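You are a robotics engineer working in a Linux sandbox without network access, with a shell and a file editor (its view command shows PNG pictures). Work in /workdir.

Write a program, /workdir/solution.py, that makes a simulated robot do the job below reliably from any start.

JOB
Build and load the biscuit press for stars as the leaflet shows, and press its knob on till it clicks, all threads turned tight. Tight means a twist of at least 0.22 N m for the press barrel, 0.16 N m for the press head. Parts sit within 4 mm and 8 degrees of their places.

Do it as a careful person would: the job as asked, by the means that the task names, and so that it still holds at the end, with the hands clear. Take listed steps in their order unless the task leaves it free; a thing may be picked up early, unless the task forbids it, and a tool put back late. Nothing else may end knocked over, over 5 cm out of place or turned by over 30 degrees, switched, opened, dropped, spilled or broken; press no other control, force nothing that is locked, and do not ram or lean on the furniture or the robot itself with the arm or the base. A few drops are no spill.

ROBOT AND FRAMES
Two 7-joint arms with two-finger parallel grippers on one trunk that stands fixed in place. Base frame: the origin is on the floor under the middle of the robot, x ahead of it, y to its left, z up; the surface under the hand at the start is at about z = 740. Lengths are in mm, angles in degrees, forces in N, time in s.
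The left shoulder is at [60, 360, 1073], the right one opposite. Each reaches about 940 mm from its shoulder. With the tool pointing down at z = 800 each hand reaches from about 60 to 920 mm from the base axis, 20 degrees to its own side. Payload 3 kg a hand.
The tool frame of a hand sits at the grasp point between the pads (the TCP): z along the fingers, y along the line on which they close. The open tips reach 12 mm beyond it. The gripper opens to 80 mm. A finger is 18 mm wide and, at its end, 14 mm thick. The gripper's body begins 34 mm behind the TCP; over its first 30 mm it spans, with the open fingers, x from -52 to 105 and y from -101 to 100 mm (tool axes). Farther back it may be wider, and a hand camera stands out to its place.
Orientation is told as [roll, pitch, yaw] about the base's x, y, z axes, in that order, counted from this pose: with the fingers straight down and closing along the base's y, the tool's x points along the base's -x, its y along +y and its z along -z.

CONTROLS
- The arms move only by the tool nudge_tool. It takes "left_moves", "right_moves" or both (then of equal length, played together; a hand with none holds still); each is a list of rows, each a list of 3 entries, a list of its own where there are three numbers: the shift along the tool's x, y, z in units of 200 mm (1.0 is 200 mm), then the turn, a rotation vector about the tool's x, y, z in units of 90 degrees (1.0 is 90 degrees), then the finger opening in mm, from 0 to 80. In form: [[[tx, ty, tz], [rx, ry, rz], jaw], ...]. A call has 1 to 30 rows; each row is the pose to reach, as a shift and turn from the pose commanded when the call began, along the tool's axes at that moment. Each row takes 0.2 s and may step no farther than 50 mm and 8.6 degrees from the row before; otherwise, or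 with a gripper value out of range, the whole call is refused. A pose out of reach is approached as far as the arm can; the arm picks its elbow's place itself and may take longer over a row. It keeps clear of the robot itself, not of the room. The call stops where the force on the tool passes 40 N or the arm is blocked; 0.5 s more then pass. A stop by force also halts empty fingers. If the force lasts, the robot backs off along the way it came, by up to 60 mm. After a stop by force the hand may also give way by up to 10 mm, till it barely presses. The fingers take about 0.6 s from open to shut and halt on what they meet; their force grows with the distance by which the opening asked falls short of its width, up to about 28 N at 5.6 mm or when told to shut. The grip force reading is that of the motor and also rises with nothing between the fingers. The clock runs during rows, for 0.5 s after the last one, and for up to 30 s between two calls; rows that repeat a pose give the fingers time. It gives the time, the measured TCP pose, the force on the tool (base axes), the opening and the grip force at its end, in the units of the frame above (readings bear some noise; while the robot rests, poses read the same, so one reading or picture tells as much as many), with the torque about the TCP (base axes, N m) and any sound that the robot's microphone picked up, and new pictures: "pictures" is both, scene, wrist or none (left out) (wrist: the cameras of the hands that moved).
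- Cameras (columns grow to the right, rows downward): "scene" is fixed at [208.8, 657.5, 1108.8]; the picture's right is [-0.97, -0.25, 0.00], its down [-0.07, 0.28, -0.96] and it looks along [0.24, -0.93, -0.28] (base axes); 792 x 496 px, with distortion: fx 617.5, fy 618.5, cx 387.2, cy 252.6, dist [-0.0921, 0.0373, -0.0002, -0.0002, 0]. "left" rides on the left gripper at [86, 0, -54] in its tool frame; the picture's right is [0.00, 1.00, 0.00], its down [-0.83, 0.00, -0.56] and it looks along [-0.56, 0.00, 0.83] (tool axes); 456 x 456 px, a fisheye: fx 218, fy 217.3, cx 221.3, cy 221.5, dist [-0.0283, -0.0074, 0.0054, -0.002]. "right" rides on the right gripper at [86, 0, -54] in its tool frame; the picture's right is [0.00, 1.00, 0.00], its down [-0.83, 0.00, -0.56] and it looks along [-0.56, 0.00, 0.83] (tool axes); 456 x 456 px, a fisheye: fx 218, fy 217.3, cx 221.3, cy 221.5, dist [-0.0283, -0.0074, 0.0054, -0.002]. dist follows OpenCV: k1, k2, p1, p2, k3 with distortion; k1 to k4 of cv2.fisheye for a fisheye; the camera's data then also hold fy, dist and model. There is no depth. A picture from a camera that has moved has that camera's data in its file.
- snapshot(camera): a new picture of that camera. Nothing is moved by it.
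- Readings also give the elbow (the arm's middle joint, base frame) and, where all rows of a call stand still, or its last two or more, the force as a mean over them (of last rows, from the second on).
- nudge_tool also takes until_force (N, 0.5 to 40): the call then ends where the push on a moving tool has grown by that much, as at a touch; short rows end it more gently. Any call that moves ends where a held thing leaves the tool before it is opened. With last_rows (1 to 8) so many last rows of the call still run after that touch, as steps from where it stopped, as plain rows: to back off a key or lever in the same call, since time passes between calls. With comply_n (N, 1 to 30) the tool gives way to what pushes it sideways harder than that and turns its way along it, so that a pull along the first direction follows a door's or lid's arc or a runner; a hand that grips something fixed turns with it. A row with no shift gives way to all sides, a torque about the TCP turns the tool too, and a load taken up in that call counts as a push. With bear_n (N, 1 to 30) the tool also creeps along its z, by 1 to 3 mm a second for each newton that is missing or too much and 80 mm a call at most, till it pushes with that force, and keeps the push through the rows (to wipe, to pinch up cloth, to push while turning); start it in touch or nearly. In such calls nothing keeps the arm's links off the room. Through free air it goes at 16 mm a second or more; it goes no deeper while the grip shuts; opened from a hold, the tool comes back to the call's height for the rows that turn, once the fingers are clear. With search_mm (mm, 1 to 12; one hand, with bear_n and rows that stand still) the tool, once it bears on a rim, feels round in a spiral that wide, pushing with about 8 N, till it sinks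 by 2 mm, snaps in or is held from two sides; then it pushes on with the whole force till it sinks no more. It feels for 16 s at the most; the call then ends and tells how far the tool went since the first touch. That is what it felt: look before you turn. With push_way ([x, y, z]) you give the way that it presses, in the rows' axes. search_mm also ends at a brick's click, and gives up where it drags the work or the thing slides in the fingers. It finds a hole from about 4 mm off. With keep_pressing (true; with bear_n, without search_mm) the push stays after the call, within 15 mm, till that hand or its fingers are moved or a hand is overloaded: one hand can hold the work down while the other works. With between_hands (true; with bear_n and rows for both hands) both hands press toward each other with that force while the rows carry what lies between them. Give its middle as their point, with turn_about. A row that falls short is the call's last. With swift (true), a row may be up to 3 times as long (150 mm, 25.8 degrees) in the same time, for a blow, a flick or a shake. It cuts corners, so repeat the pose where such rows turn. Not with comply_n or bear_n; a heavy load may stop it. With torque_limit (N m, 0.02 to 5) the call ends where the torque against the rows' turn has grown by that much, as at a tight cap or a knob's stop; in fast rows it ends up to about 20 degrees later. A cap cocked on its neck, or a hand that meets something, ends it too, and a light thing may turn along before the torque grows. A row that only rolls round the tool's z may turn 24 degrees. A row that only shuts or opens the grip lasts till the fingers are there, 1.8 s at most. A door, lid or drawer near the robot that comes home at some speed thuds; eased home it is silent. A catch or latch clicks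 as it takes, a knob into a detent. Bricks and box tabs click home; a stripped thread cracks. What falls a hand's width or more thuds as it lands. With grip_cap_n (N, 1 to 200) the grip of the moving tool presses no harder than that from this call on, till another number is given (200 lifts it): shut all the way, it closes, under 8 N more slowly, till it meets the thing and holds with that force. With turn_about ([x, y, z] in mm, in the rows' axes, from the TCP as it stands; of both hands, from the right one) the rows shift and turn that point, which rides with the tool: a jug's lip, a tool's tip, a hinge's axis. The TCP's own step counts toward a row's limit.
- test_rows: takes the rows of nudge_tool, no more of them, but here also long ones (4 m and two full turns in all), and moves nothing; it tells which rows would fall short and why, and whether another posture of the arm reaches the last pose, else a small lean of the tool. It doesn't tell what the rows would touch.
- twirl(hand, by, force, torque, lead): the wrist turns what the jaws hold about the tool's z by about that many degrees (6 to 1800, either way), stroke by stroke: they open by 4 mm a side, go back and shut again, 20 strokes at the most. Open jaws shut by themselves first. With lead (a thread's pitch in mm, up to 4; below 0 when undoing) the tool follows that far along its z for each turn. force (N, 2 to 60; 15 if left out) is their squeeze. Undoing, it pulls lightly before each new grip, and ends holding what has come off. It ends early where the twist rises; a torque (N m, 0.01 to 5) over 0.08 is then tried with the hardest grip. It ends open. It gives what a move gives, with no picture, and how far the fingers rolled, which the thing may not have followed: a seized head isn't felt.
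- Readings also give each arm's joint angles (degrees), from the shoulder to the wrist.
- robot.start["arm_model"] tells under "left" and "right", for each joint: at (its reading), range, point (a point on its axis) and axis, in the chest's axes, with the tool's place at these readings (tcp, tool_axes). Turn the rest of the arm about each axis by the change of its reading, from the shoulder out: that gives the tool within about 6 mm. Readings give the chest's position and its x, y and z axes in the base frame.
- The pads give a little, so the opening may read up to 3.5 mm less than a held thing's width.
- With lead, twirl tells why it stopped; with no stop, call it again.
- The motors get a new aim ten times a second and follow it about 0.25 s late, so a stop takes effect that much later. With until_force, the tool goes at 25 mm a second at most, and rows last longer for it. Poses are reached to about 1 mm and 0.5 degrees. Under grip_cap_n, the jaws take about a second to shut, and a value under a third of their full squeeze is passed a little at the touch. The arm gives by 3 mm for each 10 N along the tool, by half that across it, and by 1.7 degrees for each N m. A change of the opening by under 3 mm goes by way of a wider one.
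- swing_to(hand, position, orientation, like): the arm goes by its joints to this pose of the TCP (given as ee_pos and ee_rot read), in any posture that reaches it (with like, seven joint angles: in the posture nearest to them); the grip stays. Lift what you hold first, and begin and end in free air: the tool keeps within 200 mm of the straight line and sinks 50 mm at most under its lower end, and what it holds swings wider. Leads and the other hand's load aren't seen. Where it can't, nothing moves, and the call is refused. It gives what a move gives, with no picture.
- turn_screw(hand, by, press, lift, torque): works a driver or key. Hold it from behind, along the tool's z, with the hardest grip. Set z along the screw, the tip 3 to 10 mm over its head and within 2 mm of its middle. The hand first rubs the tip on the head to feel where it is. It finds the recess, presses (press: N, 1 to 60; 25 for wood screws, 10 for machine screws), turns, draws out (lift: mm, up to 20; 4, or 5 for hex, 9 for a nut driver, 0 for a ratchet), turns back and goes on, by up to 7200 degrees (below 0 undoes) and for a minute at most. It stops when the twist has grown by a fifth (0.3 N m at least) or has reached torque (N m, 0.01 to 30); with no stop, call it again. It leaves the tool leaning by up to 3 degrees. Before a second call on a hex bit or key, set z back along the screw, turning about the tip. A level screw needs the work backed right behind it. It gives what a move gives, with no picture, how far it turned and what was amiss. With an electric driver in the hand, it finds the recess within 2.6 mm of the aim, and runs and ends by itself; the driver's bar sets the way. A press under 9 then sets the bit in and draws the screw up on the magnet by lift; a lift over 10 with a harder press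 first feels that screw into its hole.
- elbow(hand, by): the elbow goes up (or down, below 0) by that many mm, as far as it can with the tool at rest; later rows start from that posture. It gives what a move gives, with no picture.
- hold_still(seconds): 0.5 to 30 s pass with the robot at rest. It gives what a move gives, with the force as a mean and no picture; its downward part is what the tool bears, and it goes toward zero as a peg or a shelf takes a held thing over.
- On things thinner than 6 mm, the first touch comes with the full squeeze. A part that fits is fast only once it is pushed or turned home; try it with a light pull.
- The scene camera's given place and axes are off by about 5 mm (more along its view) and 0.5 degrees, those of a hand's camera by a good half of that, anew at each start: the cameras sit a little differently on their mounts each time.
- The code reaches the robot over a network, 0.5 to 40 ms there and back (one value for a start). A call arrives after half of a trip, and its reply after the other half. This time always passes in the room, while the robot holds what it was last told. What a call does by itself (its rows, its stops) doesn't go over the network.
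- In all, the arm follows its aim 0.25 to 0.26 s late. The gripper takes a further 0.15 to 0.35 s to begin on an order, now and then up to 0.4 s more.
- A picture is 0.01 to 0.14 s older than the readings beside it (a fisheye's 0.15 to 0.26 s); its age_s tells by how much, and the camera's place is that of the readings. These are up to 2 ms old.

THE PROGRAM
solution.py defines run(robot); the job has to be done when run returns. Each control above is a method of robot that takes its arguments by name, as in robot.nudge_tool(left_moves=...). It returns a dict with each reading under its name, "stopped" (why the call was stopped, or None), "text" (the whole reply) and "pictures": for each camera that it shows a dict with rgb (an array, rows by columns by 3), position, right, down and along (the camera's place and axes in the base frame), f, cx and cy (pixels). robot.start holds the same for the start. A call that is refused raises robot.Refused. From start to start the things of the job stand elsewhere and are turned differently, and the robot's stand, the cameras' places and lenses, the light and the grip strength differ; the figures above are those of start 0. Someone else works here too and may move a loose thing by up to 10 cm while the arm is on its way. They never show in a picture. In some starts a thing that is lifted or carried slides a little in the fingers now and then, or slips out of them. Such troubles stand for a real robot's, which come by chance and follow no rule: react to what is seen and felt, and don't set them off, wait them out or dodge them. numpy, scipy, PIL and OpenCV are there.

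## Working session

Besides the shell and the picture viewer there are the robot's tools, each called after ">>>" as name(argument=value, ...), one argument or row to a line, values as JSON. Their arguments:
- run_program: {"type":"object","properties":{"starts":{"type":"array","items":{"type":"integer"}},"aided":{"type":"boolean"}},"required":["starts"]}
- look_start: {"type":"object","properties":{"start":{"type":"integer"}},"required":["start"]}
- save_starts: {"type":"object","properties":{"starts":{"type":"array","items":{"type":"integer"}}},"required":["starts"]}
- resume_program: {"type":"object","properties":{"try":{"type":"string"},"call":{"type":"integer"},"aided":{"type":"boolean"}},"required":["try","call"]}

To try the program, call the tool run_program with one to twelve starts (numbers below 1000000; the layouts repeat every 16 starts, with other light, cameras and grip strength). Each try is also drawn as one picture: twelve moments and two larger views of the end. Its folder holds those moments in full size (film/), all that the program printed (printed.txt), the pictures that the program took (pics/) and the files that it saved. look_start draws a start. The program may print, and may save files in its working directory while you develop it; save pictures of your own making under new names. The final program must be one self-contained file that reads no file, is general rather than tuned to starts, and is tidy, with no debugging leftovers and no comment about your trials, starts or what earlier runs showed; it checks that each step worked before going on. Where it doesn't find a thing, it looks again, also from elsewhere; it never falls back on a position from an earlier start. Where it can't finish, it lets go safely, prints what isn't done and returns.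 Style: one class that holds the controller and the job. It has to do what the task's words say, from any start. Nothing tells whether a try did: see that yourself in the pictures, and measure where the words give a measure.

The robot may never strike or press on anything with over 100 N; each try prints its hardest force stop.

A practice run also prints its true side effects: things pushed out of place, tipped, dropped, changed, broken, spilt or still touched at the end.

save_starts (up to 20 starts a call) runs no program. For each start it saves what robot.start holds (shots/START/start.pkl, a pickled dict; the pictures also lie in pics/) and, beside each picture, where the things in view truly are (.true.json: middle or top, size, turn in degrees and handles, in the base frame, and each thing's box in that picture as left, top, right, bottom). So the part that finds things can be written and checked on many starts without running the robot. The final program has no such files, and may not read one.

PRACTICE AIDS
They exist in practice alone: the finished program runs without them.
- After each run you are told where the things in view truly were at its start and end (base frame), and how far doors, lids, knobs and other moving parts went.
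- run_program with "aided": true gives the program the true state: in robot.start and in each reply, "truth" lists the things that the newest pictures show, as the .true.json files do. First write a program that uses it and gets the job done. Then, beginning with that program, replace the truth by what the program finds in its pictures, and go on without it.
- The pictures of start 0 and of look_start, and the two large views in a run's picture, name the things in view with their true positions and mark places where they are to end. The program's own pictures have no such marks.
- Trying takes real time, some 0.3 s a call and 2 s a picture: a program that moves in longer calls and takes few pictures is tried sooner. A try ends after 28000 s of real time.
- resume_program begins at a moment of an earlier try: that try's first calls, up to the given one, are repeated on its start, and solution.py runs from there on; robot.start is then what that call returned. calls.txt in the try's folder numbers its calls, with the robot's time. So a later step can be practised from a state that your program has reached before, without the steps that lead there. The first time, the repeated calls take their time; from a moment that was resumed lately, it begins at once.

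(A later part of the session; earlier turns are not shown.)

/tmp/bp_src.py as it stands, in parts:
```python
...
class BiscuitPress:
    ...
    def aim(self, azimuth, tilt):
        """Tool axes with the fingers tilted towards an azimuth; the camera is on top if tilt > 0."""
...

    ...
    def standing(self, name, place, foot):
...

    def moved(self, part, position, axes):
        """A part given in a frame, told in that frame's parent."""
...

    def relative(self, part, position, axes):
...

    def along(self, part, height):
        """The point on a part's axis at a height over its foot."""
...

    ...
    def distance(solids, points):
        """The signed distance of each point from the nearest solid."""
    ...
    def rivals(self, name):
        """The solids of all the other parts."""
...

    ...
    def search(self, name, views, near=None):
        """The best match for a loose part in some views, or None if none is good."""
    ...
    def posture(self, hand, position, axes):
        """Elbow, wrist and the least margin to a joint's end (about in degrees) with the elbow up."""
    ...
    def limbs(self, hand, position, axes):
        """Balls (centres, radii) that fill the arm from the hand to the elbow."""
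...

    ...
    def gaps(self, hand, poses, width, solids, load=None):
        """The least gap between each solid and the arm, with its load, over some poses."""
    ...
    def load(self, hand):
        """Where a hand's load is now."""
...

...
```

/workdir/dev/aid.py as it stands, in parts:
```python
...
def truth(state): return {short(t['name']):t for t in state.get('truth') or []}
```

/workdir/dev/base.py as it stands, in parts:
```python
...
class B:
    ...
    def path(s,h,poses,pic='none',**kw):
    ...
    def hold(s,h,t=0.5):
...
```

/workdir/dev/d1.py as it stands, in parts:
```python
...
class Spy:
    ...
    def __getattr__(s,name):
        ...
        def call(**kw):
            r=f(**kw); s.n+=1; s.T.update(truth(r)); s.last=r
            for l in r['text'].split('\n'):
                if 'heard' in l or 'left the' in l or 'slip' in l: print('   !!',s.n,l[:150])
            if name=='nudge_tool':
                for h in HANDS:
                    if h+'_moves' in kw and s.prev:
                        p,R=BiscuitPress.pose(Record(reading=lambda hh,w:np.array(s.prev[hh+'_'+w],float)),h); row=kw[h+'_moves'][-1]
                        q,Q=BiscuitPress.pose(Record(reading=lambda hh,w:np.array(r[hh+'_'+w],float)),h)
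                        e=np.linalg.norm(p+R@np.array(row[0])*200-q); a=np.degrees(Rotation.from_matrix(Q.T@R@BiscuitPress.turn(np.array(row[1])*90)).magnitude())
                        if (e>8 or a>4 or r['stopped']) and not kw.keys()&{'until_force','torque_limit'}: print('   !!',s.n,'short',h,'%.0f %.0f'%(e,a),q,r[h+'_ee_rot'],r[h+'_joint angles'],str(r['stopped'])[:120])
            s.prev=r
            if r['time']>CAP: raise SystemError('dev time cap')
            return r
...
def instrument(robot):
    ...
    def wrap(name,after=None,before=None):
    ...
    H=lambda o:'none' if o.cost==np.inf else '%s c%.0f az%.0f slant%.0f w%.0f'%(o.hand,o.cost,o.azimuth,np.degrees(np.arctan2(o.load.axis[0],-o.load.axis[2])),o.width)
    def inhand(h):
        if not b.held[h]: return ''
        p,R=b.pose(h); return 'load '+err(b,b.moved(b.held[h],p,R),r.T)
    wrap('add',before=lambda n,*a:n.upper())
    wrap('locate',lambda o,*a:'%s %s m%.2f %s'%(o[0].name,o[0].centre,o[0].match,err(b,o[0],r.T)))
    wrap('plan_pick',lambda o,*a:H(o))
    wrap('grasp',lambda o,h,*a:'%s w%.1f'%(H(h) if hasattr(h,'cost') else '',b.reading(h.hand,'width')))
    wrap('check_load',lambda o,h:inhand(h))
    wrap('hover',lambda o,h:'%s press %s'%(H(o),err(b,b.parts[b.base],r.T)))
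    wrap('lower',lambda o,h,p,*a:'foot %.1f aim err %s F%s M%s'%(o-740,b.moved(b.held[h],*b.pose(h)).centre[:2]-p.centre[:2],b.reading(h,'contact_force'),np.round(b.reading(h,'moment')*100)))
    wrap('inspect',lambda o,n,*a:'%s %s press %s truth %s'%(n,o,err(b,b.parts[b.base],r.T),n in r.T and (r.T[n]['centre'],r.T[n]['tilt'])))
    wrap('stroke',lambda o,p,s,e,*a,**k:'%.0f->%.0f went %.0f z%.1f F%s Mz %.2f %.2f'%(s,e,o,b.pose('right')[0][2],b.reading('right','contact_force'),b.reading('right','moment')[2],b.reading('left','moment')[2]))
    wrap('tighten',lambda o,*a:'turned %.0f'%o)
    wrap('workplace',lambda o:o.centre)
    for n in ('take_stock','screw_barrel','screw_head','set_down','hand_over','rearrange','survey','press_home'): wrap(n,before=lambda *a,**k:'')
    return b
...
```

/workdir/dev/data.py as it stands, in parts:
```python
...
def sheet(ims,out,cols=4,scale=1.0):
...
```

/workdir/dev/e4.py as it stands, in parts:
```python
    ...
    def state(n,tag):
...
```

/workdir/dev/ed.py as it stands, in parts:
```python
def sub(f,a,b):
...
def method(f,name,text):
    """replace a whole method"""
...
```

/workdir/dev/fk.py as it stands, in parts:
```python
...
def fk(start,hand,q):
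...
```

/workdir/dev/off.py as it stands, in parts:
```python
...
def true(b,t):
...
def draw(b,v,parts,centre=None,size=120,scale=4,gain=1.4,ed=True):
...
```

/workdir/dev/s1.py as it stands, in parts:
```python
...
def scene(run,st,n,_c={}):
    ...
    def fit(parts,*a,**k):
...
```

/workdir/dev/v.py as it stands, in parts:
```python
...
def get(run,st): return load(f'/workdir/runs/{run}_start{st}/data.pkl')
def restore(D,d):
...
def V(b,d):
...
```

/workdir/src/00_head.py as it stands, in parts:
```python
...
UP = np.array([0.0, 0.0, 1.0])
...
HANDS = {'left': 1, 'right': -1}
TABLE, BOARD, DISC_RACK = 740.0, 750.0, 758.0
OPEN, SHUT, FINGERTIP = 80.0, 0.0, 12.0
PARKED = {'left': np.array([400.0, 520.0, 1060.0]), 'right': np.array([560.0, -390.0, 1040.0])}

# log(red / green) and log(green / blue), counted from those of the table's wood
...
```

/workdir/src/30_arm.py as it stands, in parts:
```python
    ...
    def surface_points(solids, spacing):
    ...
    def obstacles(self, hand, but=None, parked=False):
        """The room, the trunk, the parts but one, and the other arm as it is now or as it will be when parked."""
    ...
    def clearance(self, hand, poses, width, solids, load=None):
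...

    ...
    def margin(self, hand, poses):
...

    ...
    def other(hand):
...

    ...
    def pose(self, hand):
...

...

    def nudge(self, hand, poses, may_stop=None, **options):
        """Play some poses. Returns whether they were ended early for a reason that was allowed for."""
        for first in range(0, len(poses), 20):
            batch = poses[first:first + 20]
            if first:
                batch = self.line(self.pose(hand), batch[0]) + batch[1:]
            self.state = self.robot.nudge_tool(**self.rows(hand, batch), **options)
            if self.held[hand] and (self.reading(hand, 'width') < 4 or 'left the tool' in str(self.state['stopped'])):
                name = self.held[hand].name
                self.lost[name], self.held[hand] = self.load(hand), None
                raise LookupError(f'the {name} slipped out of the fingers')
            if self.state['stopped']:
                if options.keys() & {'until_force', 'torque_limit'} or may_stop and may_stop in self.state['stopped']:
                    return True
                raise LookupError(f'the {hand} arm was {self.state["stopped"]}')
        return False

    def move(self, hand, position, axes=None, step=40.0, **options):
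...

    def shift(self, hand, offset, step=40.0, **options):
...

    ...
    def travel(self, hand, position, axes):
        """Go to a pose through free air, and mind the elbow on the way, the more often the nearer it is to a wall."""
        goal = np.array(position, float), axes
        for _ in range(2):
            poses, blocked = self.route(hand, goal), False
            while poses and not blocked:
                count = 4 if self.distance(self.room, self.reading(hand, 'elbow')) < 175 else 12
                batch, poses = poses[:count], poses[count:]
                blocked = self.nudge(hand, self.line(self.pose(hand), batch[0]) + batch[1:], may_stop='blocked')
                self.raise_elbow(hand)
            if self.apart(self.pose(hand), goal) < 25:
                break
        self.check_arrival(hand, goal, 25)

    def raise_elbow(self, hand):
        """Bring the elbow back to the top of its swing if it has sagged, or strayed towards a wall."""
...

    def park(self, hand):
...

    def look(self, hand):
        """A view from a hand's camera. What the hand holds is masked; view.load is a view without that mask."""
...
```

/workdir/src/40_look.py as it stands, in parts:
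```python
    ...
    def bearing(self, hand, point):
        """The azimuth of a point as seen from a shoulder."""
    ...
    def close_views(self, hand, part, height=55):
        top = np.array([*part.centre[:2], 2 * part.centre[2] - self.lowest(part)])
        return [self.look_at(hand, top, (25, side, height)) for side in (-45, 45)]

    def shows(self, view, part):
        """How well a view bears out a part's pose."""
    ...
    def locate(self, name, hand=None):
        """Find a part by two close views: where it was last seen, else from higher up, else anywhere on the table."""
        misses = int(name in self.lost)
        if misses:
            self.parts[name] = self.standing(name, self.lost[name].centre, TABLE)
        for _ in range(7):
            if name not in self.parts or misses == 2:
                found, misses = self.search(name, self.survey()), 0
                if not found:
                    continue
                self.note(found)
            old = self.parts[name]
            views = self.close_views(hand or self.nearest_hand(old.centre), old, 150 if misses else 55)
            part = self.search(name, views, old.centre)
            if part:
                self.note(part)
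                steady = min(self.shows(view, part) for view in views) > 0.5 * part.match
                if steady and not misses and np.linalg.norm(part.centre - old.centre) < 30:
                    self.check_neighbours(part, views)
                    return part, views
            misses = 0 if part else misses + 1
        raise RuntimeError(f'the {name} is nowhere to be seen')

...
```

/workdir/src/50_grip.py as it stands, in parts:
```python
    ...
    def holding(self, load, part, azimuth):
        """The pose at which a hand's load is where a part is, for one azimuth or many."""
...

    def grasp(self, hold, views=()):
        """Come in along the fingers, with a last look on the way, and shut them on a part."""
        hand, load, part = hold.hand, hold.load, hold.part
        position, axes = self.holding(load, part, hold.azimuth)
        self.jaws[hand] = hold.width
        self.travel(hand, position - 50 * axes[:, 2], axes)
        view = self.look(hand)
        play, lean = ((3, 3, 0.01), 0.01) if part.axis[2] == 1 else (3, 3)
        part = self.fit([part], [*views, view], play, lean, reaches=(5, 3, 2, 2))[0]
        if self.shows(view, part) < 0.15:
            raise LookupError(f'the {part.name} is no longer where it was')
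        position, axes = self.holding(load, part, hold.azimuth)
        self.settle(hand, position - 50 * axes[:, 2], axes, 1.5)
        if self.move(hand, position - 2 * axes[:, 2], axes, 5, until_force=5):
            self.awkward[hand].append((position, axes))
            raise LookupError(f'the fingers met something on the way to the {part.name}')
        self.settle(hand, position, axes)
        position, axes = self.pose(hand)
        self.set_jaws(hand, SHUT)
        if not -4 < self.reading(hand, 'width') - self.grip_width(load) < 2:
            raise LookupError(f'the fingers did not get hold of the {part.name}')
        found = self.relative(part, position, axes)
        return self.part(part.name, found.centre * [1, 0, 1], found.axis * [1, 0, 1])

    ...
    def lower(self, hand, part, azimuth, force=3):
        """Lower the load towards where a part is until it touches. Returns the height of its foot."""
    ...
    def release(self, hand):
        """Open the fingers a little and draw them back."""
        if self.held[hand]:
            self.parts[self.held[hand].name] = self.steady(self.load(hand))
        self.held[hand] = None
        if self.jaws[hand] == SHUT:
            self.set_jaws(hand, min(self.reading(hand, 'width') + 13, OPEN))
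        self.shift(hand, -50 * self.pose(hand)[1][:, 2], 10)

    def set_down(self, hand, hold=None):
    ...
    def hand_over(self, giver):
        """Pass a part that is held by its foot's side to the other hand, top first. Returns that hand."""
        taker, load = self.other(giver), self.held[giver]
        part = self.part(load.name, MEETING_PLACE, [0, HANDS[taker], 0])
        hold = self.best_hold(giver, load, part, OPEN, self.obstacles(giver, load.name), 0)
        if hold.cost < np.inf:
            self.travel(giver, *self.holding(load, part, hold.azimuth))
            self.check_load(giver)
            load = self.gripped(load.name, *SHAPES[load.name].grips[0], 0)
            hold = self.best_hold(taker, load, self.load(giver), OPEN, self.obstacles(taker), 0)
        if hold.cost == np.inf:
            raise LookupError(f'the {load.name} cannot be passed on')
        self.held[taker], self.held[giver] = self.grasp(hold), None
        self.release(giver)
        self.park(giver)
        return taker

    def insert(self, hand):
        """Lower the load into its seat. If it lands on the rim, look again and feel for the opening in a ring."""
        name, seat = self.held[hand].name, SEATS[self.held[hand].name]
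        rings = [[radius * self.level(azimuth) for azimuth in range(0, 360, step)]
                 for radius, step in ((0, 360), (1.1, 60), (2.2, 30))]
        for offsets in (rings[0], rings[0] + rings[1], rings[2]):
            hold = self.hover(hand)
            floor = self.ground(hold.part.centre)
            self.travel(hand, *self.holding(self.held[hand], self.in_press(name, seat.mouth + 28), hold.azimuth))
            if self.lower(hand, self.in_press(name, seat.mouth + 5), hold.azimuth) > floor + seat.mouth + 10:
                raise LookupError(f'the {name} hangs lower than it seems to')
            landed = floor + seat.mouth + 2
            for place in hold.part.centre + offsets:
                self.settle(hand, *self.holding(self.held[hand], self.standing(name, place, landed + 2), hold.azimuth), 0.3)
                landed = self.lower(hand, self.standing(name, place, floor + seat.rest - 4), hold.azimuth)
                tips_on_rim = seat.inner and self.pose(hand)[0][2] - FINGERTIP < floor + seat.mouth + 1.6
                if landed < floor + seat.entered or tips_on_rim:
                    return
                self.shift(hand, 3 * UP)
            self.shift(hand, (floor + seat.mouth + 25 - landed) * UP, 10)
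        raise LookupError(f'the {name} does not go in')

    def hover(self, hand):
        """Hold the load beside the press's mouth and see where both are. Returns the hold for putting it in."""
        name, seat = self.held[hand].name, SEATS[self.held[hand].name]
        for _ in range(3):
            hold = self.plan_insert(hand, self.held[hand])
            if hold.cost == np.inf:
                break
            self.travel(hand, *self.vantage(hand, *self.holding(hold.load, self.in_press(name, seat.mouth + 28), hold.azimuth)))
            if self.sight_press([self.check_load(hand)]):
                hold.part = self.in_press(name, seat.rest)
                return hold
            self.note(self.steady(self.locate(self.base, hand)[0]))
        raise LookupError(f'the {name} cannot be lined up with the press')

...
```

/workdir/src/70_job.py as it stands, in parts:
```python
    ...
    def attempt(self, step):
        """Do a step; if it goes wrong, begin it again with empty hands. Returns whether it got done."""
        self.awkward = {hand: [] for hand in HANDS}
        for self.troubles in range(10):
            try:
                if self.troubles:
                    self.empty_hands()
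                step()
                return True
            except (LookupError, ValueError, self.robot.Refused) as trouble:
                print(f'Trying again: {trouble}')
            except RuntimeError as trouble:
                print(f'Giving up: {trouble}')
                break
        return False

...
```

View /tmp/o.png

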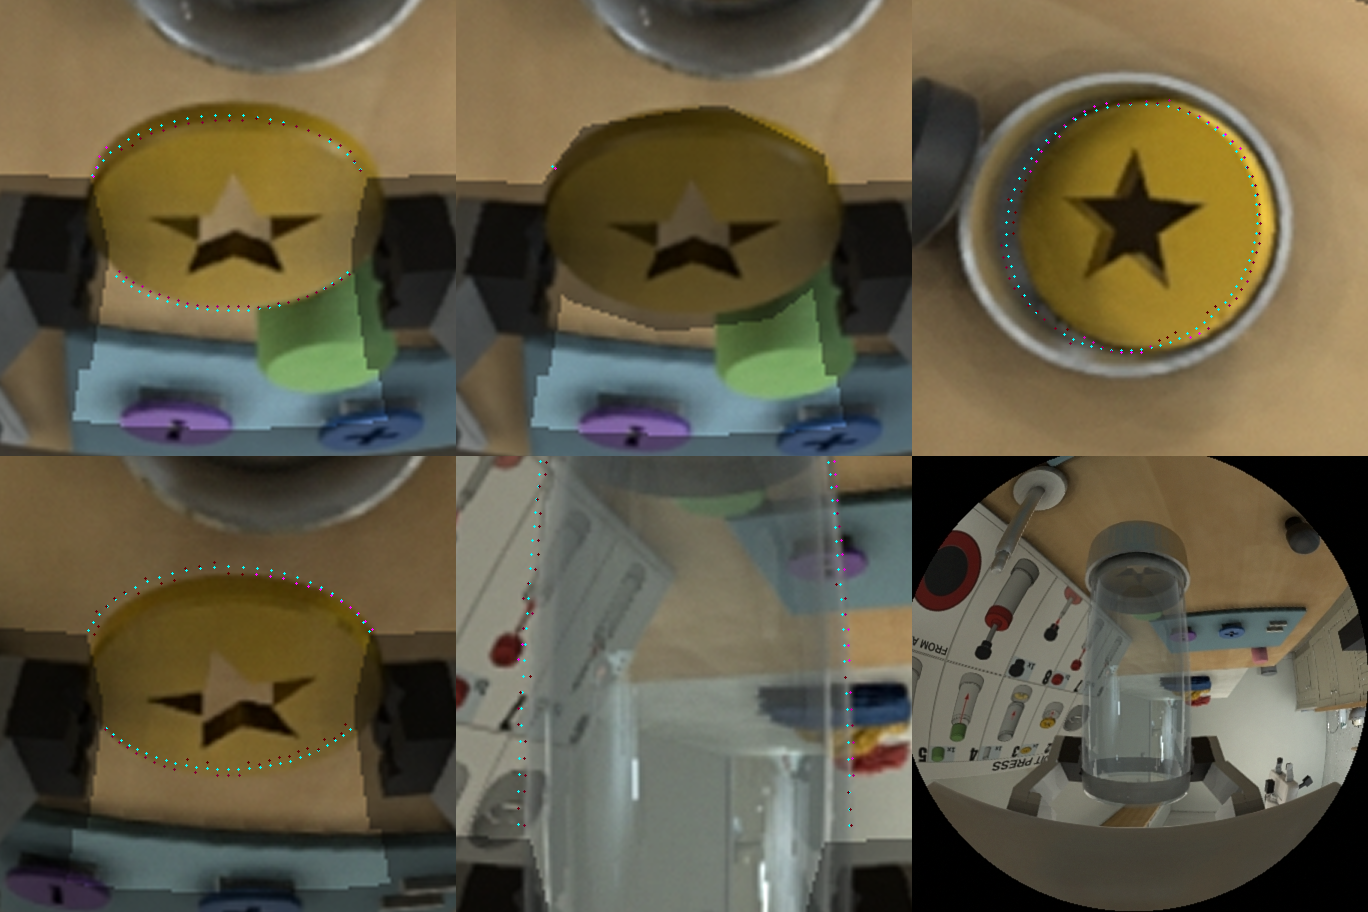

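```bash
cd /workdir; cat > dev/t2.py <<'E'
import re,glob,numpy as np,collections
R=collections.defaultdict(list)
for f in sorted(glob.glob('runs/03[0-9]_*/log.txt')):
    name=None; slid=None; loc=None
    for l in open(f):
        m=re.search(r' add ([A-Z ]+)',l)
        if m: name=m[1].strip()
        if 'screw_barrel' in l: name='BODY'
        m=re.search(r'locate .* t(\d+)/(\d+)',l)
        if m: loc=(int(m[1]),int(m[2]))
        m=re.search(r'slid \[(.*)\] (\S+)',l)
        if m: slid=np.array(m[1].split(),float),float(m[2])
        m=re.search(r'^ *(\d+) .*load \[(.*)\] t(\d+)/(\d+)',l)
        if m: R[name].append((np.array(m[2].split(),float),slid,loc,f.split('/')[1]+':'+m[1],int(m[3]),int(m[4])))
for n,L in R.items():
    e=np.array([x[0] for x in L]); lat=np.hypot(e[:,0],e[:,1])
    print(n,len(L),'lat %.1f %.1f'%tuple(np.percentile(lat,[50,95])),'z',np.percentile(e[:,2],[5,50,95]),'score',np.percentile([x[1][1] for x in L],[5,50]))
    for x,l in zip(L,lat):
        if l>2.8 or abs(x[0][2])>2 or abs(x[4]-x[5])>3: print('    ',*x)
E
python3 dev/t2.py; grep -ho 't[0-9]*/[0-9]*' runs/03*/log.txt | cut -d/ -f2 | sort -n | uniq -c | head -12
```

```text
STAR DISC 50 lat 1.2 3.3 z [-0.455  0.55   2.455] score [0.2735 0.44  ]
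     [-2.4 -2.   2.4] (array([ 2.2,  0.1, -2.6]), 0.56) (1, 0) 033_start10:79 0 0
     [-2.6  1.1  2. ] (array([-0.2, -0.5, -0.1]), 0.33) (1, 0) 033_start10:92 0 0
     [-2.5 -1.3  0.6] (array([ 1.9, -0.2, -1. ]), 0.6) (1, 0) 033_start4:76 0 0
     [-2.5 -2.4  2.5] (array([ 0.6,  0.4, -1.8]), 0.55) (1, 0) 033_start7:75 0 1
     [-3.6 -1.8  1.8] (array([ 0.3, -0.3,  0.3]), 0.69) (1, 0) 033_start7:87 0 1
     [-0.5 -1.1  2.1] (array([ 0.4,  0.6, -2.1]), 0.35) (1, 0) 034_start101:78 0 0
     [1.  0.4 0.7] (array([-0.9, -0.5, -0.6]), 0.44) (28, 150) 035_start128:130 0 178
     [-0.4 -3.7  2.8] (array([ 4.9,  0.6, -2.5]), 0.26) (7, 0) 035_start131:132 0 0
     [-0.1 -1.1  2.5] (array([ 0.4,  0.7, -2.1]), 0.31) (2, 0) 035_start133:129 0 0
     [1.  1.3 0.3] (array([2.9, 0.2, 1.2]), 0.64) (1, 180) 035_start135:130 0 179
     [-0.4  0.7 -0.3] (array([0.7, 0.5, 0.5]), 0.65) (1, 180) 035_start143:125 0 180
BARREL 77 lat 1.2 1.9 z [-1.16  0.    0.94] score [0.08 0.3 ]
     [ 0.7  0.8 -2.9] (array([-0.4, -0. ,  2.4]), 0.44) (0, 0) 033_start14:142 0 0
     [-0.5  0.1 -0.4] (array([ 0.6,  1. , -0.2]), 0.3) (90, 90) 033_start4:114 0 179
     [ 0.9 -0.1  0. ] (array([0.2, 0.2, 0. ]), 0.43) (69, 110) 034_start103:135 0 180
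     [-0.8  0.1  2.2] (array([-1.5,  1.1, -2.1]), 0.24) (89, 90) 035_start133:188 0 1
     [ 0.9  1.7 -1.4] (array([-2.1,  0.1, -2.2]), 0.32) (90, 90) 035_start134:233 0 179
     [-0.7 -0.6 -0.3] (array([-1. , -0.4,  1.9]), 0.66) (90, 90) 035_start143:231 0 179
BODY 52 lat 1.3 2.1 z [-1.07  0.3   0.9 ] score [0.38  0.495]
GREEN DOUGH 37 lat 1.0 2.6 z [-1.42 -0.3   0.6 ] score [0.562 0.66 ]
     [-0.9  1.3  1.1] (array([-0.2, -0.3,  0.4]), 0.69) (88, 90) 033_start8:272 0 178
     [ 2.7  1.1 -1.4] (array([-1.1,  0.8,  1.1]), 0.64) (0, 0) 035_start135:368 0 1
     [ 0.7 -0.7  0.6] (array([-0.3, -0.2, -2.4]), 0.6) (89, 90) 035_start141:277 0 179
PINK DOUGH 19 lat 0.7 1.5 z [-1.19 -0.3   0.82] score [0.54 0.65]
     [-0.9 -0.  -0.7] (array([-0.8, -0.5, -0.8]), 0.54) (91, 90) 033_start5:294 0 179
     [ 0.1 -0.5 -1. ] (array([-0.4,  0. , -0. ]), 0.72) (91, 90) 034_start101:326 0 180
PISTON 81 lat 1.1 2.4 z [-1.8 -0.1  0.9] score [0.05 0.21]
     [-3.6  0.9 29.9] (array([ 7.9, -0.4,  7.6]), 0.04) (1, 0) 033_start5:331 0 5
     [-3.5  0.6 29.3] (array([ 0., -0.,  0.]), 0.04) (1, 0) 033_start5:335 0 5
     [-0.3  1.4 -4.9] (array([-6.9, -0.6,  3.5]), 0.31) (111, 111) 035_start129:359 100 100
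     [-1.3  3.6 -0.5] (array([-2.7,  0.3, -0.1]), 0.35) (101, 102) 035_start129:390 100 100
     [-0.7  0.4 -3.7] (array([-2.7,  1.4,  3.4]), 0.31) (102, 102) 035_start131:1173 100 99
     [-0.7 -0.6 -2.2] (array([0.3, 0.9, 0.5]), 0.48) (103, 102) 035_start133:446 100 99
HEAD 51 lat 1.1 2.1 z [-1.05  0.    8.3 ] score [0.145 0.55 ]
     [-1.4  1.  -2.7] (array([-0.7,  1. ,  2.5]), 0.6) (0, 0) 033_start14:409 0 1
     [-0.9 -0.4  7.9] (array([-1.7, -0.4, -0.8]), 0.47) (3, 180) 033_start5:465 0 177
     [-0.6 -0.1  7.8] (array([-0.2, -0.3,  0.2]), 0.52) (3, 180) 033_start5:479 0 178
     [-0.7 -0.   7.7] (array([-0.1,  0.3,  0.1]), 0.55) (3, 180) 033_start5:533 0 178
     [ 0.  -0.2  8.3] (array([0.4, 1. , 0.3]), 0.54) (3, 180) 033_start5:622 0 178
     [-0.8  0.4  8.7] (array([-0.3, -0.8, -1.1]), 0.54) (1, 178) 033_start5:648 0 179
     [-0.5  0.1  8.2] (array([-0. , -0.1, -0.1]), 0.59) (1, 178) 033_start5:660 0 179
     [-0.9 -0.2  7.9] (array([-0.2,  0.2, -0.1]), 0.58) (1, 178) 033_start5:715 0 178
     [ 8.1  0.1 -0.7] (array([0.1, 0.3, 1. ]), 0.41) (1, 178) 033_start5:799 90 89
     [-0.6 -0.3  8.3] (array([-0.8, -0.6, -1.4]), 0.53) (2, 180) 033_start5:829 0 178
     [-1.   0.1  8.1] (array([ 0.1,  0.2, -0.2]), 0.59) (2, 180) 033_start5:841 0 178
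     [-0.8 -0.   8.3] (array([ 0.1, -0.1,  0. ]), 0.59) (2, 180) 033_start5:891 0 179
     [-6.1  4.6 -6.9] (array([-6. ,  0.4,  8.9]), 0.16) (1, 0) 035_start134:626 0 0
KNOB 80 lat 0.9 2.2 z [-1.355 -0.1    1.1  ] score [0.07  0.255]
     [-0.6  0.3  1.9] (array([0.2, 0.1, 0.3]), 0.15) (171, 180) 034_start109:721 125 131
     [-0.1  0.2 -2.4] (array([ 2.7, -0.4, -0.1]), 0.13) (175, 180) 034_start109:776 125 121
     [ 0.9  2.1 -0.6] (array([-0.3, -0.4, -0.7]), 0.25) (69, 69) 034_start110:678 0 8
     [ 1.2  2.  -0.2] (array([-0. , -0.2,  0. ]), 0.28) (69, 69) 034_start110:690 0 8
     [ 0.3 -0.3 -0.2] (array([ 0.2, -0. ,  0.4]), 0.05) (68, 69) 035_start130:592 70 78
     [ 0.3  0.9 -8.7] (array([-5.3,  0.4,  5.8]), 0.17) (179, 180) 035_start136:487 125 124
     [ 0.8  1.5 -8.3] (array([-5.1,  0.4,  6. ]), 0.17) (179, 180) 035_start136:632 125 124
     [0.6 4.2 0.9] (array([-3.9,  0.4,  3.4]), 0.17) (68, 69) 035_start139:642 0 3
     [ 1.7 -1.6 -3.8] (array([0.2, 0. , 0. ]), 0.18) (68, 69) 035_start139:646 70 72
    943 0
    122 1
     13 2
      2 3
      2 5
      2 8
      2 12
      2 13
      1 16
      5 17
      2 18
      1 19
```

```bash
cd /workdir/dev; cat > t1.py <<'E'
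from s1 import *
ims=[]
for run,st,n in (('035',131,132),('035',133,129),('035',130,147),('033',10,79),('033',7,75),('034',101,78)):
    D=get(run,st); d=[d for d in D if d['n']==n][0]; b=restore(D,d); v=V(b,d)
    t=true(b,v.truth['star disc']); print(st,v.truth['star disc']['centre'],v.truth['star disc']['tilt'],d['rot'],'prior',d['held']['centre'],d['held']['axis']*57,'true',b.relative(t,v.position,v.axes).centre,b.relative(t,v.position,v.axes).axis*57, 'mount',b.mount[d['hand']])
    for lean in (0.5,3,8):
        s=b.fit([v.held],[v.load],(1.5,0.4,1.5),(0.5,lean,0.5),v.axes,(6,4,3,2,2))[0]; r=b.relative(s,v.position,v.axes); print('   ',lean,r.centre,r.axis*57,'%.2f'%s.match)
    ims.append(draw(b,v.load,[t],size=152,scale=3))
sheet(ims,'/tmp/o.png',3)
E
python3 t1.py
```

```text
131 [579.0, 7.0, 794.0] 0 [0.0, -0.4, 99.9] prior [-0.5 -0.  11.9] [ -0.1   0.  -57. ] true [ 0.9 -0.4 12.2] [ -0.4  -0.  -57. ] mount [ 0.4  0.7 -1.2 -0.2  0.   0.2]
    0.5 [ 1.   0.3 12.9] [  0.1   0.1 -57. ] 0.23
    3 [ 0.4  0.3 13.1] [  1.9   0.1 -57. ] 0.33
    8 [ 0.2  0.2 13.2] [  2.2   0.  -57. ] 0.33
133 [628.0, 45.0, 793.0] 0 [0.0, -0.1, 99.9] prior [-0.1 -0.  11.8] [  0.1  -0.  -57. ] true [-0.8  0.4 12.2] [ -0.1   0.  -57. ] mount [-0.9  0.1 -0.1 -0.3 -0.1 -0.1]
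    0.5 [-0.6  0.7 10.8] [  0.2   0.2 -57. ] 0.36
    3 [-0.8  0.6 10.9] [  0.5   0.1 -57. ] 0.36
    8 [-0.9  0.6 11. ] [  0.7   0.1 -57. ] 0.35
130 [758.0, -197.0, 795.0] 0 [0.2, 0.0, -0.4] prior [ 0.3  0.  11.8] [ -0.1   0.  -57. ] true [-0.9  0.2 11.5] [  0.    0.2 -57. ] mount [-1.1 -0.3 -2.8 -0.2  0.1  0.4]
    0.5 [ 0.2 -0.7 11.2] [ -0.   -0.1 -57. ] 0.65
    3 [-0.  -0.7 11.3] [  0.4  -0.1 -57. ] 0.63
    8 [-0.1 -0.6 11.4] [  0.4  -0.1 -57. ] 0.61
10 [738.0, -83.0, 796.0] 0 [-0.2, -0.2, 39.8] prior [ 0.2 -0.  11.7] [  0.   0. -57.] true [-0.7  0.2 11.5] [ -0.2  -0.2 -57. ] mount [ 0.2  1.4 -1.4 -0.1  0.   0.2]
    0.5 [1.6 0.2 9.7] [  0.3   0.  -57. ] 0.64
    3 [ 0.6  0.1 10.6] [  1.4  -0.  -57. ] 0.60
    8 [ 0.5  0.1 10.7] [  1.5   0.  -57. ] 0.58
7 [612.0, -85.0, 793.0] 1 [0.0, 0.1, 60.0] prior [-0.3 -0.  11.8] [  0.2  -0.  -57. ] true [-3.1 -0.5 12.5] [ -0.6  -0.7 -57. ] mount [ 2.9 -0.9  2.1 -0.4 -0.   0.1]
    0.5 [-0.2  0.5 10.4] [  0.5  -0.  -57. ] 0.62
    3 [-1.   0.5 11. ] [  1.6  -0.  -57. ] 0.66
    8 [-1.1  0.5 11.1] [  1.7  -0.  -57. ] 0.67
101 [627.0, 43.0, 797.0] 0 [-0.1, 0.1, 100.1] prior [ 0.4 -0.  12. ] [ -0.2  -0.  -57. ] true [-0.2 -0.1 12. ] [  0.1  -0.1 -57. ] mount [-0.5 -0.3 -0.4 -0.2  0.2 -0.1]
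    0.5 [-0.1  0.6 10.9] [ -0.1   0.2 -57. ] 0.39
    3 [-0.3  0.5 11.1] [  0.4   0.1 -57. ] 0.39
    8 [-0.4  0.5 11.1] [  0.4   0.1 -57. ] 0.39
```

View /tmp/o.png

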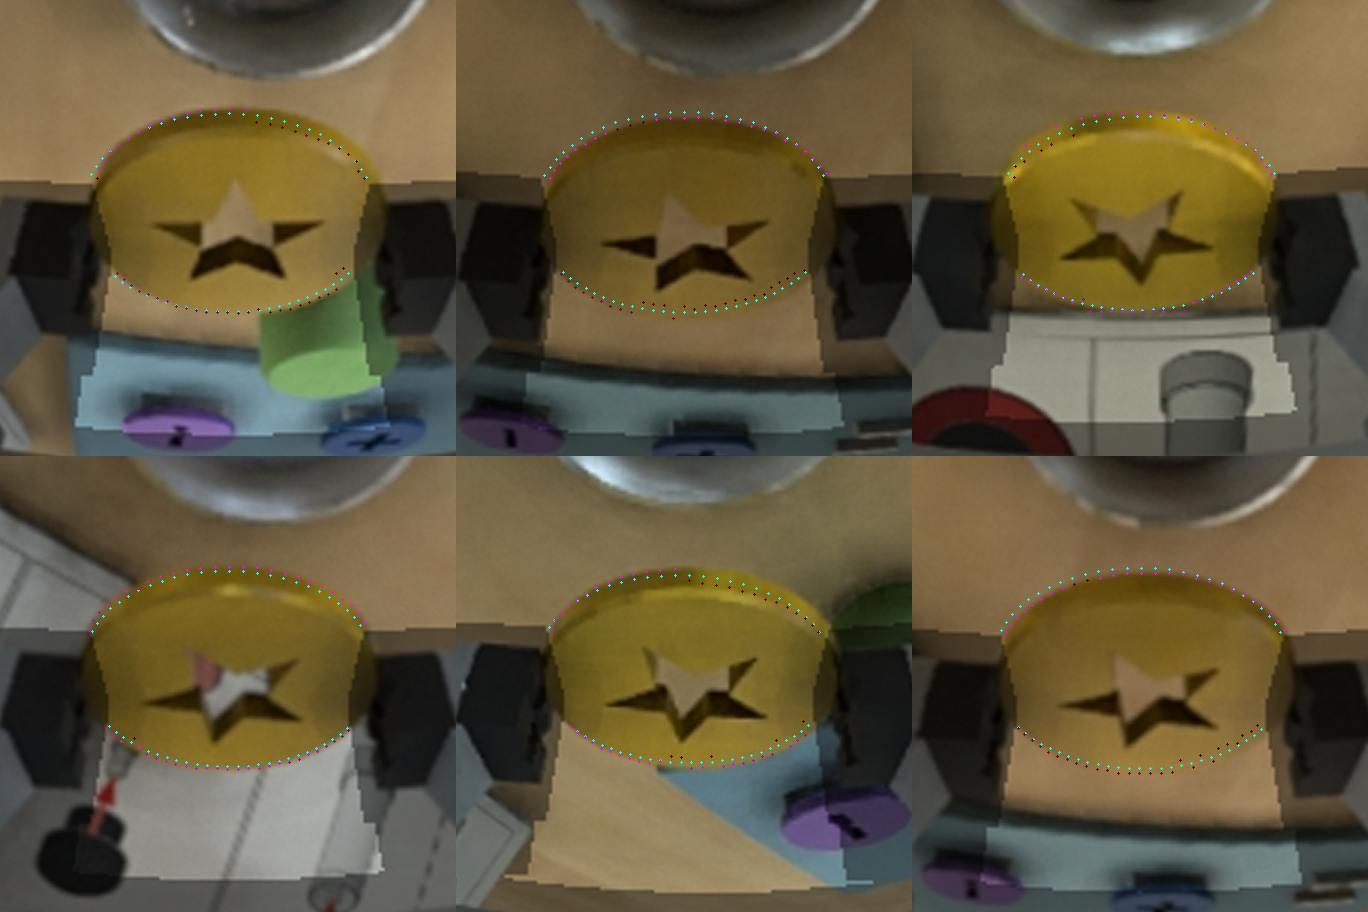

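```bash
cd /workdir; for f in runs/0{2[6-9],3[0-5]}_*/log.txt; do grep -B3 -A0 -H 'slipped out' $f | grep -E 'short|slipped' | sed -E 's/runs\///; s/\/log.txt//; s/\[[-0-9., ]*,[-0-9., ]*\]//g; s/stopped in.*//; s/Trying again://' | cut -c1-110; done | paste - - | cut -c1-170 | head -70
```

```text
028_start2-   !! 74 short right 17 3 [ 742.4 -200.5  805.2]   	028_start2: the star disc slipped out of the fingers
028_start2-   !! 168 short left 49 39 [ 653.2 -103.1  875.3]   	028_start2: the barrel slipped out of the fingers
028_start2-   !! 279 short right 5 19 [ 716.2 -194.5  896.6]   	028_start2: the body slipped out of the fingers
028_start7-   !! 523 short right 1 0 [ 557.9 -359.1  871.4]   	028_start7: the knob slipped out of the fingers
033_start5-   !! 271 short left 2 0 [561.9 242.3 930.7]   	033_start5: the pink dough slipped out of the fingers
033_start5-   !! 394 short right 94 55 [ 654.7 -224.   869.5]   	033_start5: the head slipped out of the fingers
033_start5-   !! 420 short left 69 22 [ 675.4 -107.8  904.5]   	033_start5: the head slipped out of the fingers
033_start7-   !! 309 short right 54 6 [ 560.7 -276.7  979.4]   	033_start7: the piston slipped out of the fingers
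033_start9-   !! 311 short left 64 3 [481.   18.7 973. ]   	033_start9: the piston slipped out of the fingers
034_start108-   !! 97 short left 61 11 [620.3  20.1 808.3]   	034_start108: the star disc slipped out of the fingers
034_start109-   !! 131 short right 4 0 [585.4 -22.3 804.1]   	034_start109: the star disc slipped out of the fingers
034_start109-   !! 804 short right 59 0 [438.8  21.5 915.2]   	034_start109: the knob slipped out of the fingers
034_start111-   !! 130 short right 209 25 [ 543.7 -302.   919.6]   	034_start111: the barrel slipped out of the fingers
034_start99-   !! 344 short left 64 17 [579.8 307.5 956.2]   	034_start99: the pink dough slipped out of the fingers
034_start99-   !! 557 short right 1 0 [479.6   5.9 809.5]   	034_start99: the head slipped out of the fingers
035_start130-   !! 546 short right 300 0 [ 559.7 -159.8 1102.8]   	035_start130: the knob slipped out of the fingers
035_start134-   !! 206 short left 22 0 [469.   84.4 911.6]   	035_start134: the barrel slipped out of the fingers
035_start135-   !! 498 short right 1 0 [ 620.  -187.7  787.4]   	035_start135: the head slipped out of the fingers
```

```bash
cd /workdir/dev; cat s3.py; cat fk.py | head -40; cat > t1.py <<'E'
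from s1 import *
D,b=scene('035',129,643)
p=np.array([700.,-246.4,792.9]); R=ori(-10.1,89.6,-129.8)
c,r=b.limbs('right',p,R)
print(c, r); print(b.posture('right',p,R))
print([ (b.distance([s],c)-r).min().round(1) for s in b.room])
print(b.gaps('right',[(p,R)],30,b.room), b.gaps('right',[(p-50*R[:,2],R)],30,b.room))
E
python3 t1.py
```

```text
from s1 import *
from p1 import H
def ready(b):
    b.state={}
    for h in ('left','right'): b.state.update({h+'_ee_pos':G['PARKED'][h],h+'_ee_rot':[0,0,0],h+'_width':50})
if __name__=='__main__':
  for run,st,ns,name in (('034',108,(110,112),'star disc'),('034',106,(89,91),'star disc'),('034',111,(142,144),'barrel'),('034',96,(420,422),'piston'),('034',97,(563,565),'knob'),('034',101,(409,411),'head')):
    D,b=scene(run,st,ns[1]); vs=[V(b,d) for d in D if d['n'] in ns]; ready(b); tr=vs[1].truth[name]
    p=b.search(name,vs,np.array(tr['centre'])); print(st,name,len(vs),p and (p.centre-tr['centre'],b.angle(p.axis,UP),tr['tilt'],p.match))
    if not p: continue
    b.note(p); t=time.time()
    h=b.plan_pick(p,lambda hand,load:b.plan_insert(hand,load).cost,'right'); print('  insert',H(h),'%.0fs'%(time.time()-t))
    cap=p.axis[2]<-.5
    h=b.plan_pick(p,lambda hand,load:b.angle(load.axis,UP) if cap else b.plan_rest(hand,load).cost,'right'); print('  rest',H(h),'%.0fs'%(time.time()-t))
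    if st in (96,108,106):
        m=b.parts[b.base]; h=b.plan_pick(m,lambda hand,load:b.plan_rest(hand,load,p).cost,'right'); print('  press',H(h), h.cost<np.inf and b.plan_rest(h.hand,h.load,p).part.centre)
    if cap:
      for giver in ('left','right'):
        ready(b); taker=b.other(giver); part=b.part(name,G['MEETING_PLACE'],[0,G['HANDS'][taker],0]); b.parts.pop(name,0)
        g=b.best_hold(giver,h.load,part,80,b.obstacles(giver,name),0); print('  give',H(g),end=' ')
        pos,ax=b.holding(h.load,part,g.azimuth); from scipy.spatial.transform import Rotation as Ro
        b.state.update({giver+'_ee_pos':pos,giver+'_ee_rot':Ro.from_matrix(ax@G['TOOL_DOWN']).as_euler('xyz',degrees=True),giver+'_width':b.grip_width(h.load)}); b.held[giver]=h.load
        l=b.gripped(name,*SHAPES[name].grips[0],0); k=b.best_hold(taker,l,b.load(giver),80,b.obstacles(taker),0); print('take',H(k),ax[:,0],k.cost<np.inf and b.holding(l,part,k.azimuth)[1][:,0]); b.held[giver]=None
from off import *
from scipy.spatial.transform import Rotation
def fk(start,hand,q):
    M=start['arm_model'][hand]; J=[dict(point=p,axis=a,at=t) for p,a,t in zip(M['point'],M['axis'],M['at'])]
    R,t=np.eye(3),np.zeros(3); pts=[]
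    for j,a in zip(J,q):
        p=R@np.array(j['point'])+t; ax=R@np.array(j['axis']); Q=Rotation.from_rotvec(ax*np.radians(a-j['at'])).as_matrix()
        R,t=Q@R,Q@(t-p)+p; pts.append(p)
    return np.array(pts)+np.array(start['chest position'])
if __name__=='__main__':
    b=new(); s=pickle.load(open('/workdir/shots/6/start.pkl','rb')); print(s['arm_model']['right'].keys() if hasattr(s['arm_model']['right'],'keys') else '')
    for p,yaw,q in (([373.9,-284.2,1022.1],10,[23.0,-38.5,-9.2,161.4,-7.6,57.2,10.2]),([417.6,-195.5,999.7],19,[55.8,-24.9,-31.6,152.2,-16.4,50.3,18.4]),([360.,-332.4,1042.1],4,[16.2,-45.1,-10.5,162.2,-8.9,63.4,8.4]),([424.3,-286.,1022.2],8,[32.7,-29.8,-21.3,154.2,-13.0,54.3,13.7]),([383.9,-331.9,1038.],4,[17.3,-39.9,-12.0,159.7,-9.3,59.8,8.9]),([349,-372,1059],0,[-19,-51,16,162,13,68,-14])):
        print(fk(s,'right',q)[3],b.posture('right',np.array(p),ori(0,0,yaw))[0])
    for i in range(16):
        s=pickle.load(open(f'/workdir/shots/{i}/start.pkl','rb')); print(i,s['left_elbow'],s['right_elbow'],s['right_ee_pos'],s['left_ee_pos'])
    for p in ([400,520,1060],[350,-370,1060],[430,-330,1000],[430,-330,1050],[430,-90,1000],[480,-340,1000],[500,-360,1040],[500,-400,1050],[480,520,1040],[330,-290,800],[330,-290,900]): print(p,b.posture('right' if p[1]<0 else 'left',np.array(p),ori(0,0,0))[0])
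[[ 625.7 -376.7  793.9]
 [ 610.8 -402.8  794.1]
 [ 596.  -428.8  794.3]
 [ 581.1 -454.9  794.5]
 [ 572.1 -411.1  877.2]
 [ 541.5 -408.   924.2]
 [ 510.8 -405.   971.1]
 [ 480.1 -401.9 1018. ]
 [ 449.4 -398.9 1064.9]
 [ 418.7 -395.8 1111.8]
 [ 388.1 -392.7 1158.8]
 [ 357.4 -389.7 1205.7]] [ 50  50  50  50  62  62  62  62  62  62  85 105]
(array([ 357.4, -389.7, 1205.7]), array([ 572.1, -411.1,  877.2]), np.float64(51.58565611387124))
[np.float64(3.9), np.float64(23.1), np.float64(436.3), np.float64(41.9), np.float64(541.2), np.float64(208.4), np.float64(209.1)]
[  1.2  23.1 241.7   5.3 324.6 100.  100.2] [  1.5 -20.3 266.5  15.8 361.6 146.9 147.4]
```

```bash
cd /workdir/dev; cat > t1.py <<'E'
from s1 import *
from fk import fk
s=pickle.load(open('/workdir/shots/1/start.pkl','rb'))
print(fk(s,'right',[-16.1, 52.4, 11.2, 106.8, 106.3, 74.5, 17.7]))
D,b=scene('035',129,643); print(b.table, [x[0] for x in b.boards])
E
python3 t1.py; ls ../runs/035_start129/film | tail -4
```

```text
[[  59.9 -360.  1072.9]
 [  59.9 -360.  1072.9]
 [ 300.5 -429.4 1265.8]
 [ 352.4 -427.7 1201.6]
 [ 574.2 -412.6  877.8]
 [ 574.2 -412.6  877.8]
 [ 650.  -333.2  793.3]]
[[ 332. -528.]
 [1112.  660.]] [array([ 528., -186.,  745.]), array([525.4, 304.3, 745. ])]
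08_748s.png
09_922s.png
10_1118s.png
11_1322s.png
```

```bash
cd /workdir; cp -r src /tmp/src_035; cat > dev/e1.py <<'E'
from ed import *
sub('30_arm.py',"""            if self.state['stopped']:
                if options.keys() & {'until_force', 'torque_limit'} or may_stop and may_stop in self.state['stopped']:
                    return True
                raise LookupError(f'the {hand} arm was {self.state["stopped"]}')
""","""            stopped = self.state['stopped']
            if stopped:
                if 'blocked' in stopped:
                    self.raise_elbow(hand)
                if options.keys() & {'until_force', 'torque_limit'} or may_block and 'blocked' in stopped:
                    return True
                raise LookupError(f'the {hand} arm was {stopped}')
""")
sub('30_arm.py',"may_stop=None","may_block=False")
sub('30_arm.py',"may_stop='blocked'","may_block=True")
sub('50_grip.py',"""        self.shift(hand, -50 * self.pose(hand)[1][:, 2], 10)
""","""        if self.shift(hand, -50 * self.pose(hand)[1][:, 2], 10, may_block=True):
            self.shift(hand, 50 * UP, 10)
""")
# hand-over without the last look
sub('50_grip.py',"""        view = self.look(hand)
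        play, lean = ((3, 3, 0.01), 0.01) if part.axis[2] == 1 else (3, 3)
        part = self.fit([part], [*views, view], play, lean, reaches=(5, 3, 2, 2))[0]
        if self.shows(view, part) < 0.15:
            raise LookupError(f'the {part.name} is no longer where it was')
""","""        if look:
            view = self.look(hand)
            play, lean = ((3, 3, 0.01), 0.01) if part.axis[2] == 1 else (3, 3)
            part = self.fit([part], [*views, view], play, lean, reaches=(5, 3, 2, 2))[0]
            if self.shows(view, part) < 0.15:
                raise LookupError(f'the {part.name} is no longer where it was')
""")
sub('50_grip.py',"def grasp(self, hold, views=()):","def grasp(self, hold, views=(), look=True):")
sub('50_grip.py',"self.grasp(hold), None","self.grasp(hold, look=False), None")
# line of sight
method('40_look.py','look_at','''
    def look_at(self, hand, point, offset, swivel=0, tilt=0, part=None):
        """A view with the point at about an offset in tool axes.

        It is taken from the nearest pose that is clear and in reach, and from which little of a part is hidden.
        """
        self.park(self.other(hand))
        solids, home, poses = self.obstacles(hand), 180 + self.bearing(hand, point), []
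        for more, lean, back in product((0, 30, -30, 60, -60, 100, -100), (0, -20, 20, -35), (0, 30, 60, 100, 150)):
            axes = self.aim(home - HANDS[hand] * (swivel + more), tilt + lean)
            position = point - axes @ (offset + back * UP)
            hidden = self.hidden_share(part, position + axes @ CAMERA) if part else 0
            poses.append((abs(more) + 2.5 * abs(lean) + back + 400 * max(hidden - 0.1, 0), position, axes))
        for _, *pose in sorted(poses, key=lambda entry: entry[0]):
            if self.margin(hand, [pose]) > 12 and self.clearance(hand, [pose], OPEN, solids, self.held[hand]) > 20:
                self.travel(hand, *pose)
                return self.look(hand)
        raise LookupError(f'the {hand} hand has no place to look from')

    def hidden_share(self, part, eye):
        """How much of a part the other parts hide from a camera."""
        rays = np.linspace(self.surface_points(self.solids(part), 25), eye, 16)[2:]
        return (self.distance(self.rivals(part.name), rays) < 3).any(0).mean()
''')
sub('40_look.py',"(25, side, height)) for side","(25, side, height), part=part) for side")
sub('00_head.py',"OPEN, SHUT, FINGERTIP = 80.0, 0.0, 12.0\n","OPEN, SHUT, FINGERTIP = 80.0, 0.0, 12.0\nCAMERA = np.array([86.0, 0.0, -54.0])\n")
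sub('40_look.py',"""                steady = min(self.shows(view, part) for view in views) > 0.5 * part.match
                if steady and not misses and np.linalg.norm(part.centre - old.centre) < 30:
""","""                steady = min(self.shows(view, part) for view in views) > 0.5 * part.match
                if not misses and np.linalg.norm(part.centre - old.centre) < (30 if steady else 3 * (tries > 1)):
""")
sub('40_look.py',"""        for _ in range(7):
            if name not in self.parts or misses == 2:""","""        for tries in range(7):
            if name not in self.parts or misses == 2:""")
# gauge on the rim
sub('50_grip.py',"""                raise LookupError(f'the {name} hangs lower than it seems to')
            landed = floor + seat.mouth + 2
            for place in hold.part.centre + offsets:
""","""                raise LookupError(f'the {name} hangs lower than it seems to')
            if self.base == 'ring':
                self.gauge(hand, hold, floor + seat.mouth)
            landed = floor + seat.mouth + 2
            for place in hold.part.centre + offsets:
""")
sub('50_grip.py',"""    def hover(self, hand):""",'''    def gauge(self, hand, hold, rim):
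        """Land the load on the press's rim to feel how low it hangs, which a picture alone leaves in doubt."""
        name, view = hold.part.name, self.last_view[hand]
        place = hold.part.centre + 8 * self.pose(hand)[1][:, 1]
        self.move(hand, *self.holding(self.held[hand], self.standing(name, place, rim + 6), hold.azimuth), 5)
        error = rim - self.lower(hand, self.standing(name, place, rim - 7), hold.azimuth)
        print('       gauge %.1f' % error)  # dev
        if abs(error) < 6:
            seen = self.moved(self.held[hand], view.position, view.axes)
            ray = self.along(seen, 0) - view.eye
            seen.centre += error * ray / ray[2]
            seen = self.fit([seen], [view.load], (0.7, 0.7, 0.01), 0.01, reaches=(4, 3, 2))[0]
            self.held[hand] = self.relative(seen, view.position, view.axes)
        self.shift(hand, 4 * UP)

    def hover(self, hand):''')
E
cd dev; python3 e1.py; cd ..; cat >> dev/d1.py <<'E'
E
python3 - <<'E'
import sys; sys.path.insert(0,'/workdir/dev')
from ed import *
sub('dev/d1.py',"    wrap('hover',","    wrap('gauge',lambda o,h,*a:'load err in tool %s'%(b.held[h].centre-G0[0]))\n    wrap('hover',")
sub('dev/d1.py',"    wrap('check_load',lambda o,h:inhand(h))","""    G0=[0]
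    def checked(o,h):
        n=b.held[h] and b.held[h].name
        if n in r.T: G0[0]=b.relative(true(b,r.T[n]),*b.pose(h)).centre
        return inhand(h)
    wrap('check_load',checked)""")
sub('dev/d1.py',"                        if (e>8 or a>4","                        if r['stopped'] and kw.get('until_force')==5: print('   !!',s.n,'met',h,'%.0f before'%e,q,r[h+'_contact_force'],r[h+'_moment'],r['stopped'][:90])\n                        if (e>8 or a>4")
E
dev/mk.sh d1.py && grep -n "may_stop" src/*.py dev/d*.py; cat dev/d3.py
```

```text
CAP=2600
def run(robot):
    """practice only: let carried parts fall on purpose, to exercise the recovery"""
    b=instrument(robot); rng=np.random.default_rng(int(abs(sum(robot.start['left_ee_pos'])*1000+sum(robot.start['left_contact_force'])*100)))
    todo={n for n in ('star disc','barrel','body','green dough','pink dough','piston','head','knob') if rng.random()<{'star disc':.3,'body':.25,'green dough':.3,'pink dough':.3}.get(n,.6)}
    travel=b.travel
    def dropping(hand,position,axes):
        if b.held[hand] and b.held[hand].name in todo and not b.held[b.other(hand)]:
            name=b.held[hand].name; todo.discard(name)
            poses=b.route(hand,(np.array(position,float),axes)); k=int(rng.integers(1,max(min(len(poses)-1,15),2)))
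            rows=b.rows(hand,b.line(b.pose(hand),poses[0])+poses[1:k+2]); w=min(float(b.reading(hand,'width'))+14,80)
            for r in rows[hand+'_moves'][-3:]: r[2]=w
            b.state=b.robot.nudge_tool(**rows); b.lost[name],b.held[hand]=b.load(hand),None
            b.set_jaws(hand,w); b.set_jaws(hand,SHUT); print('   DROP',name,b.lost[name].centre)
            raise LookupError(f'the {name} was let fall')
        travel(hand,position,axes)
    b.travel=dropping
    guarded(b,b.work)
```

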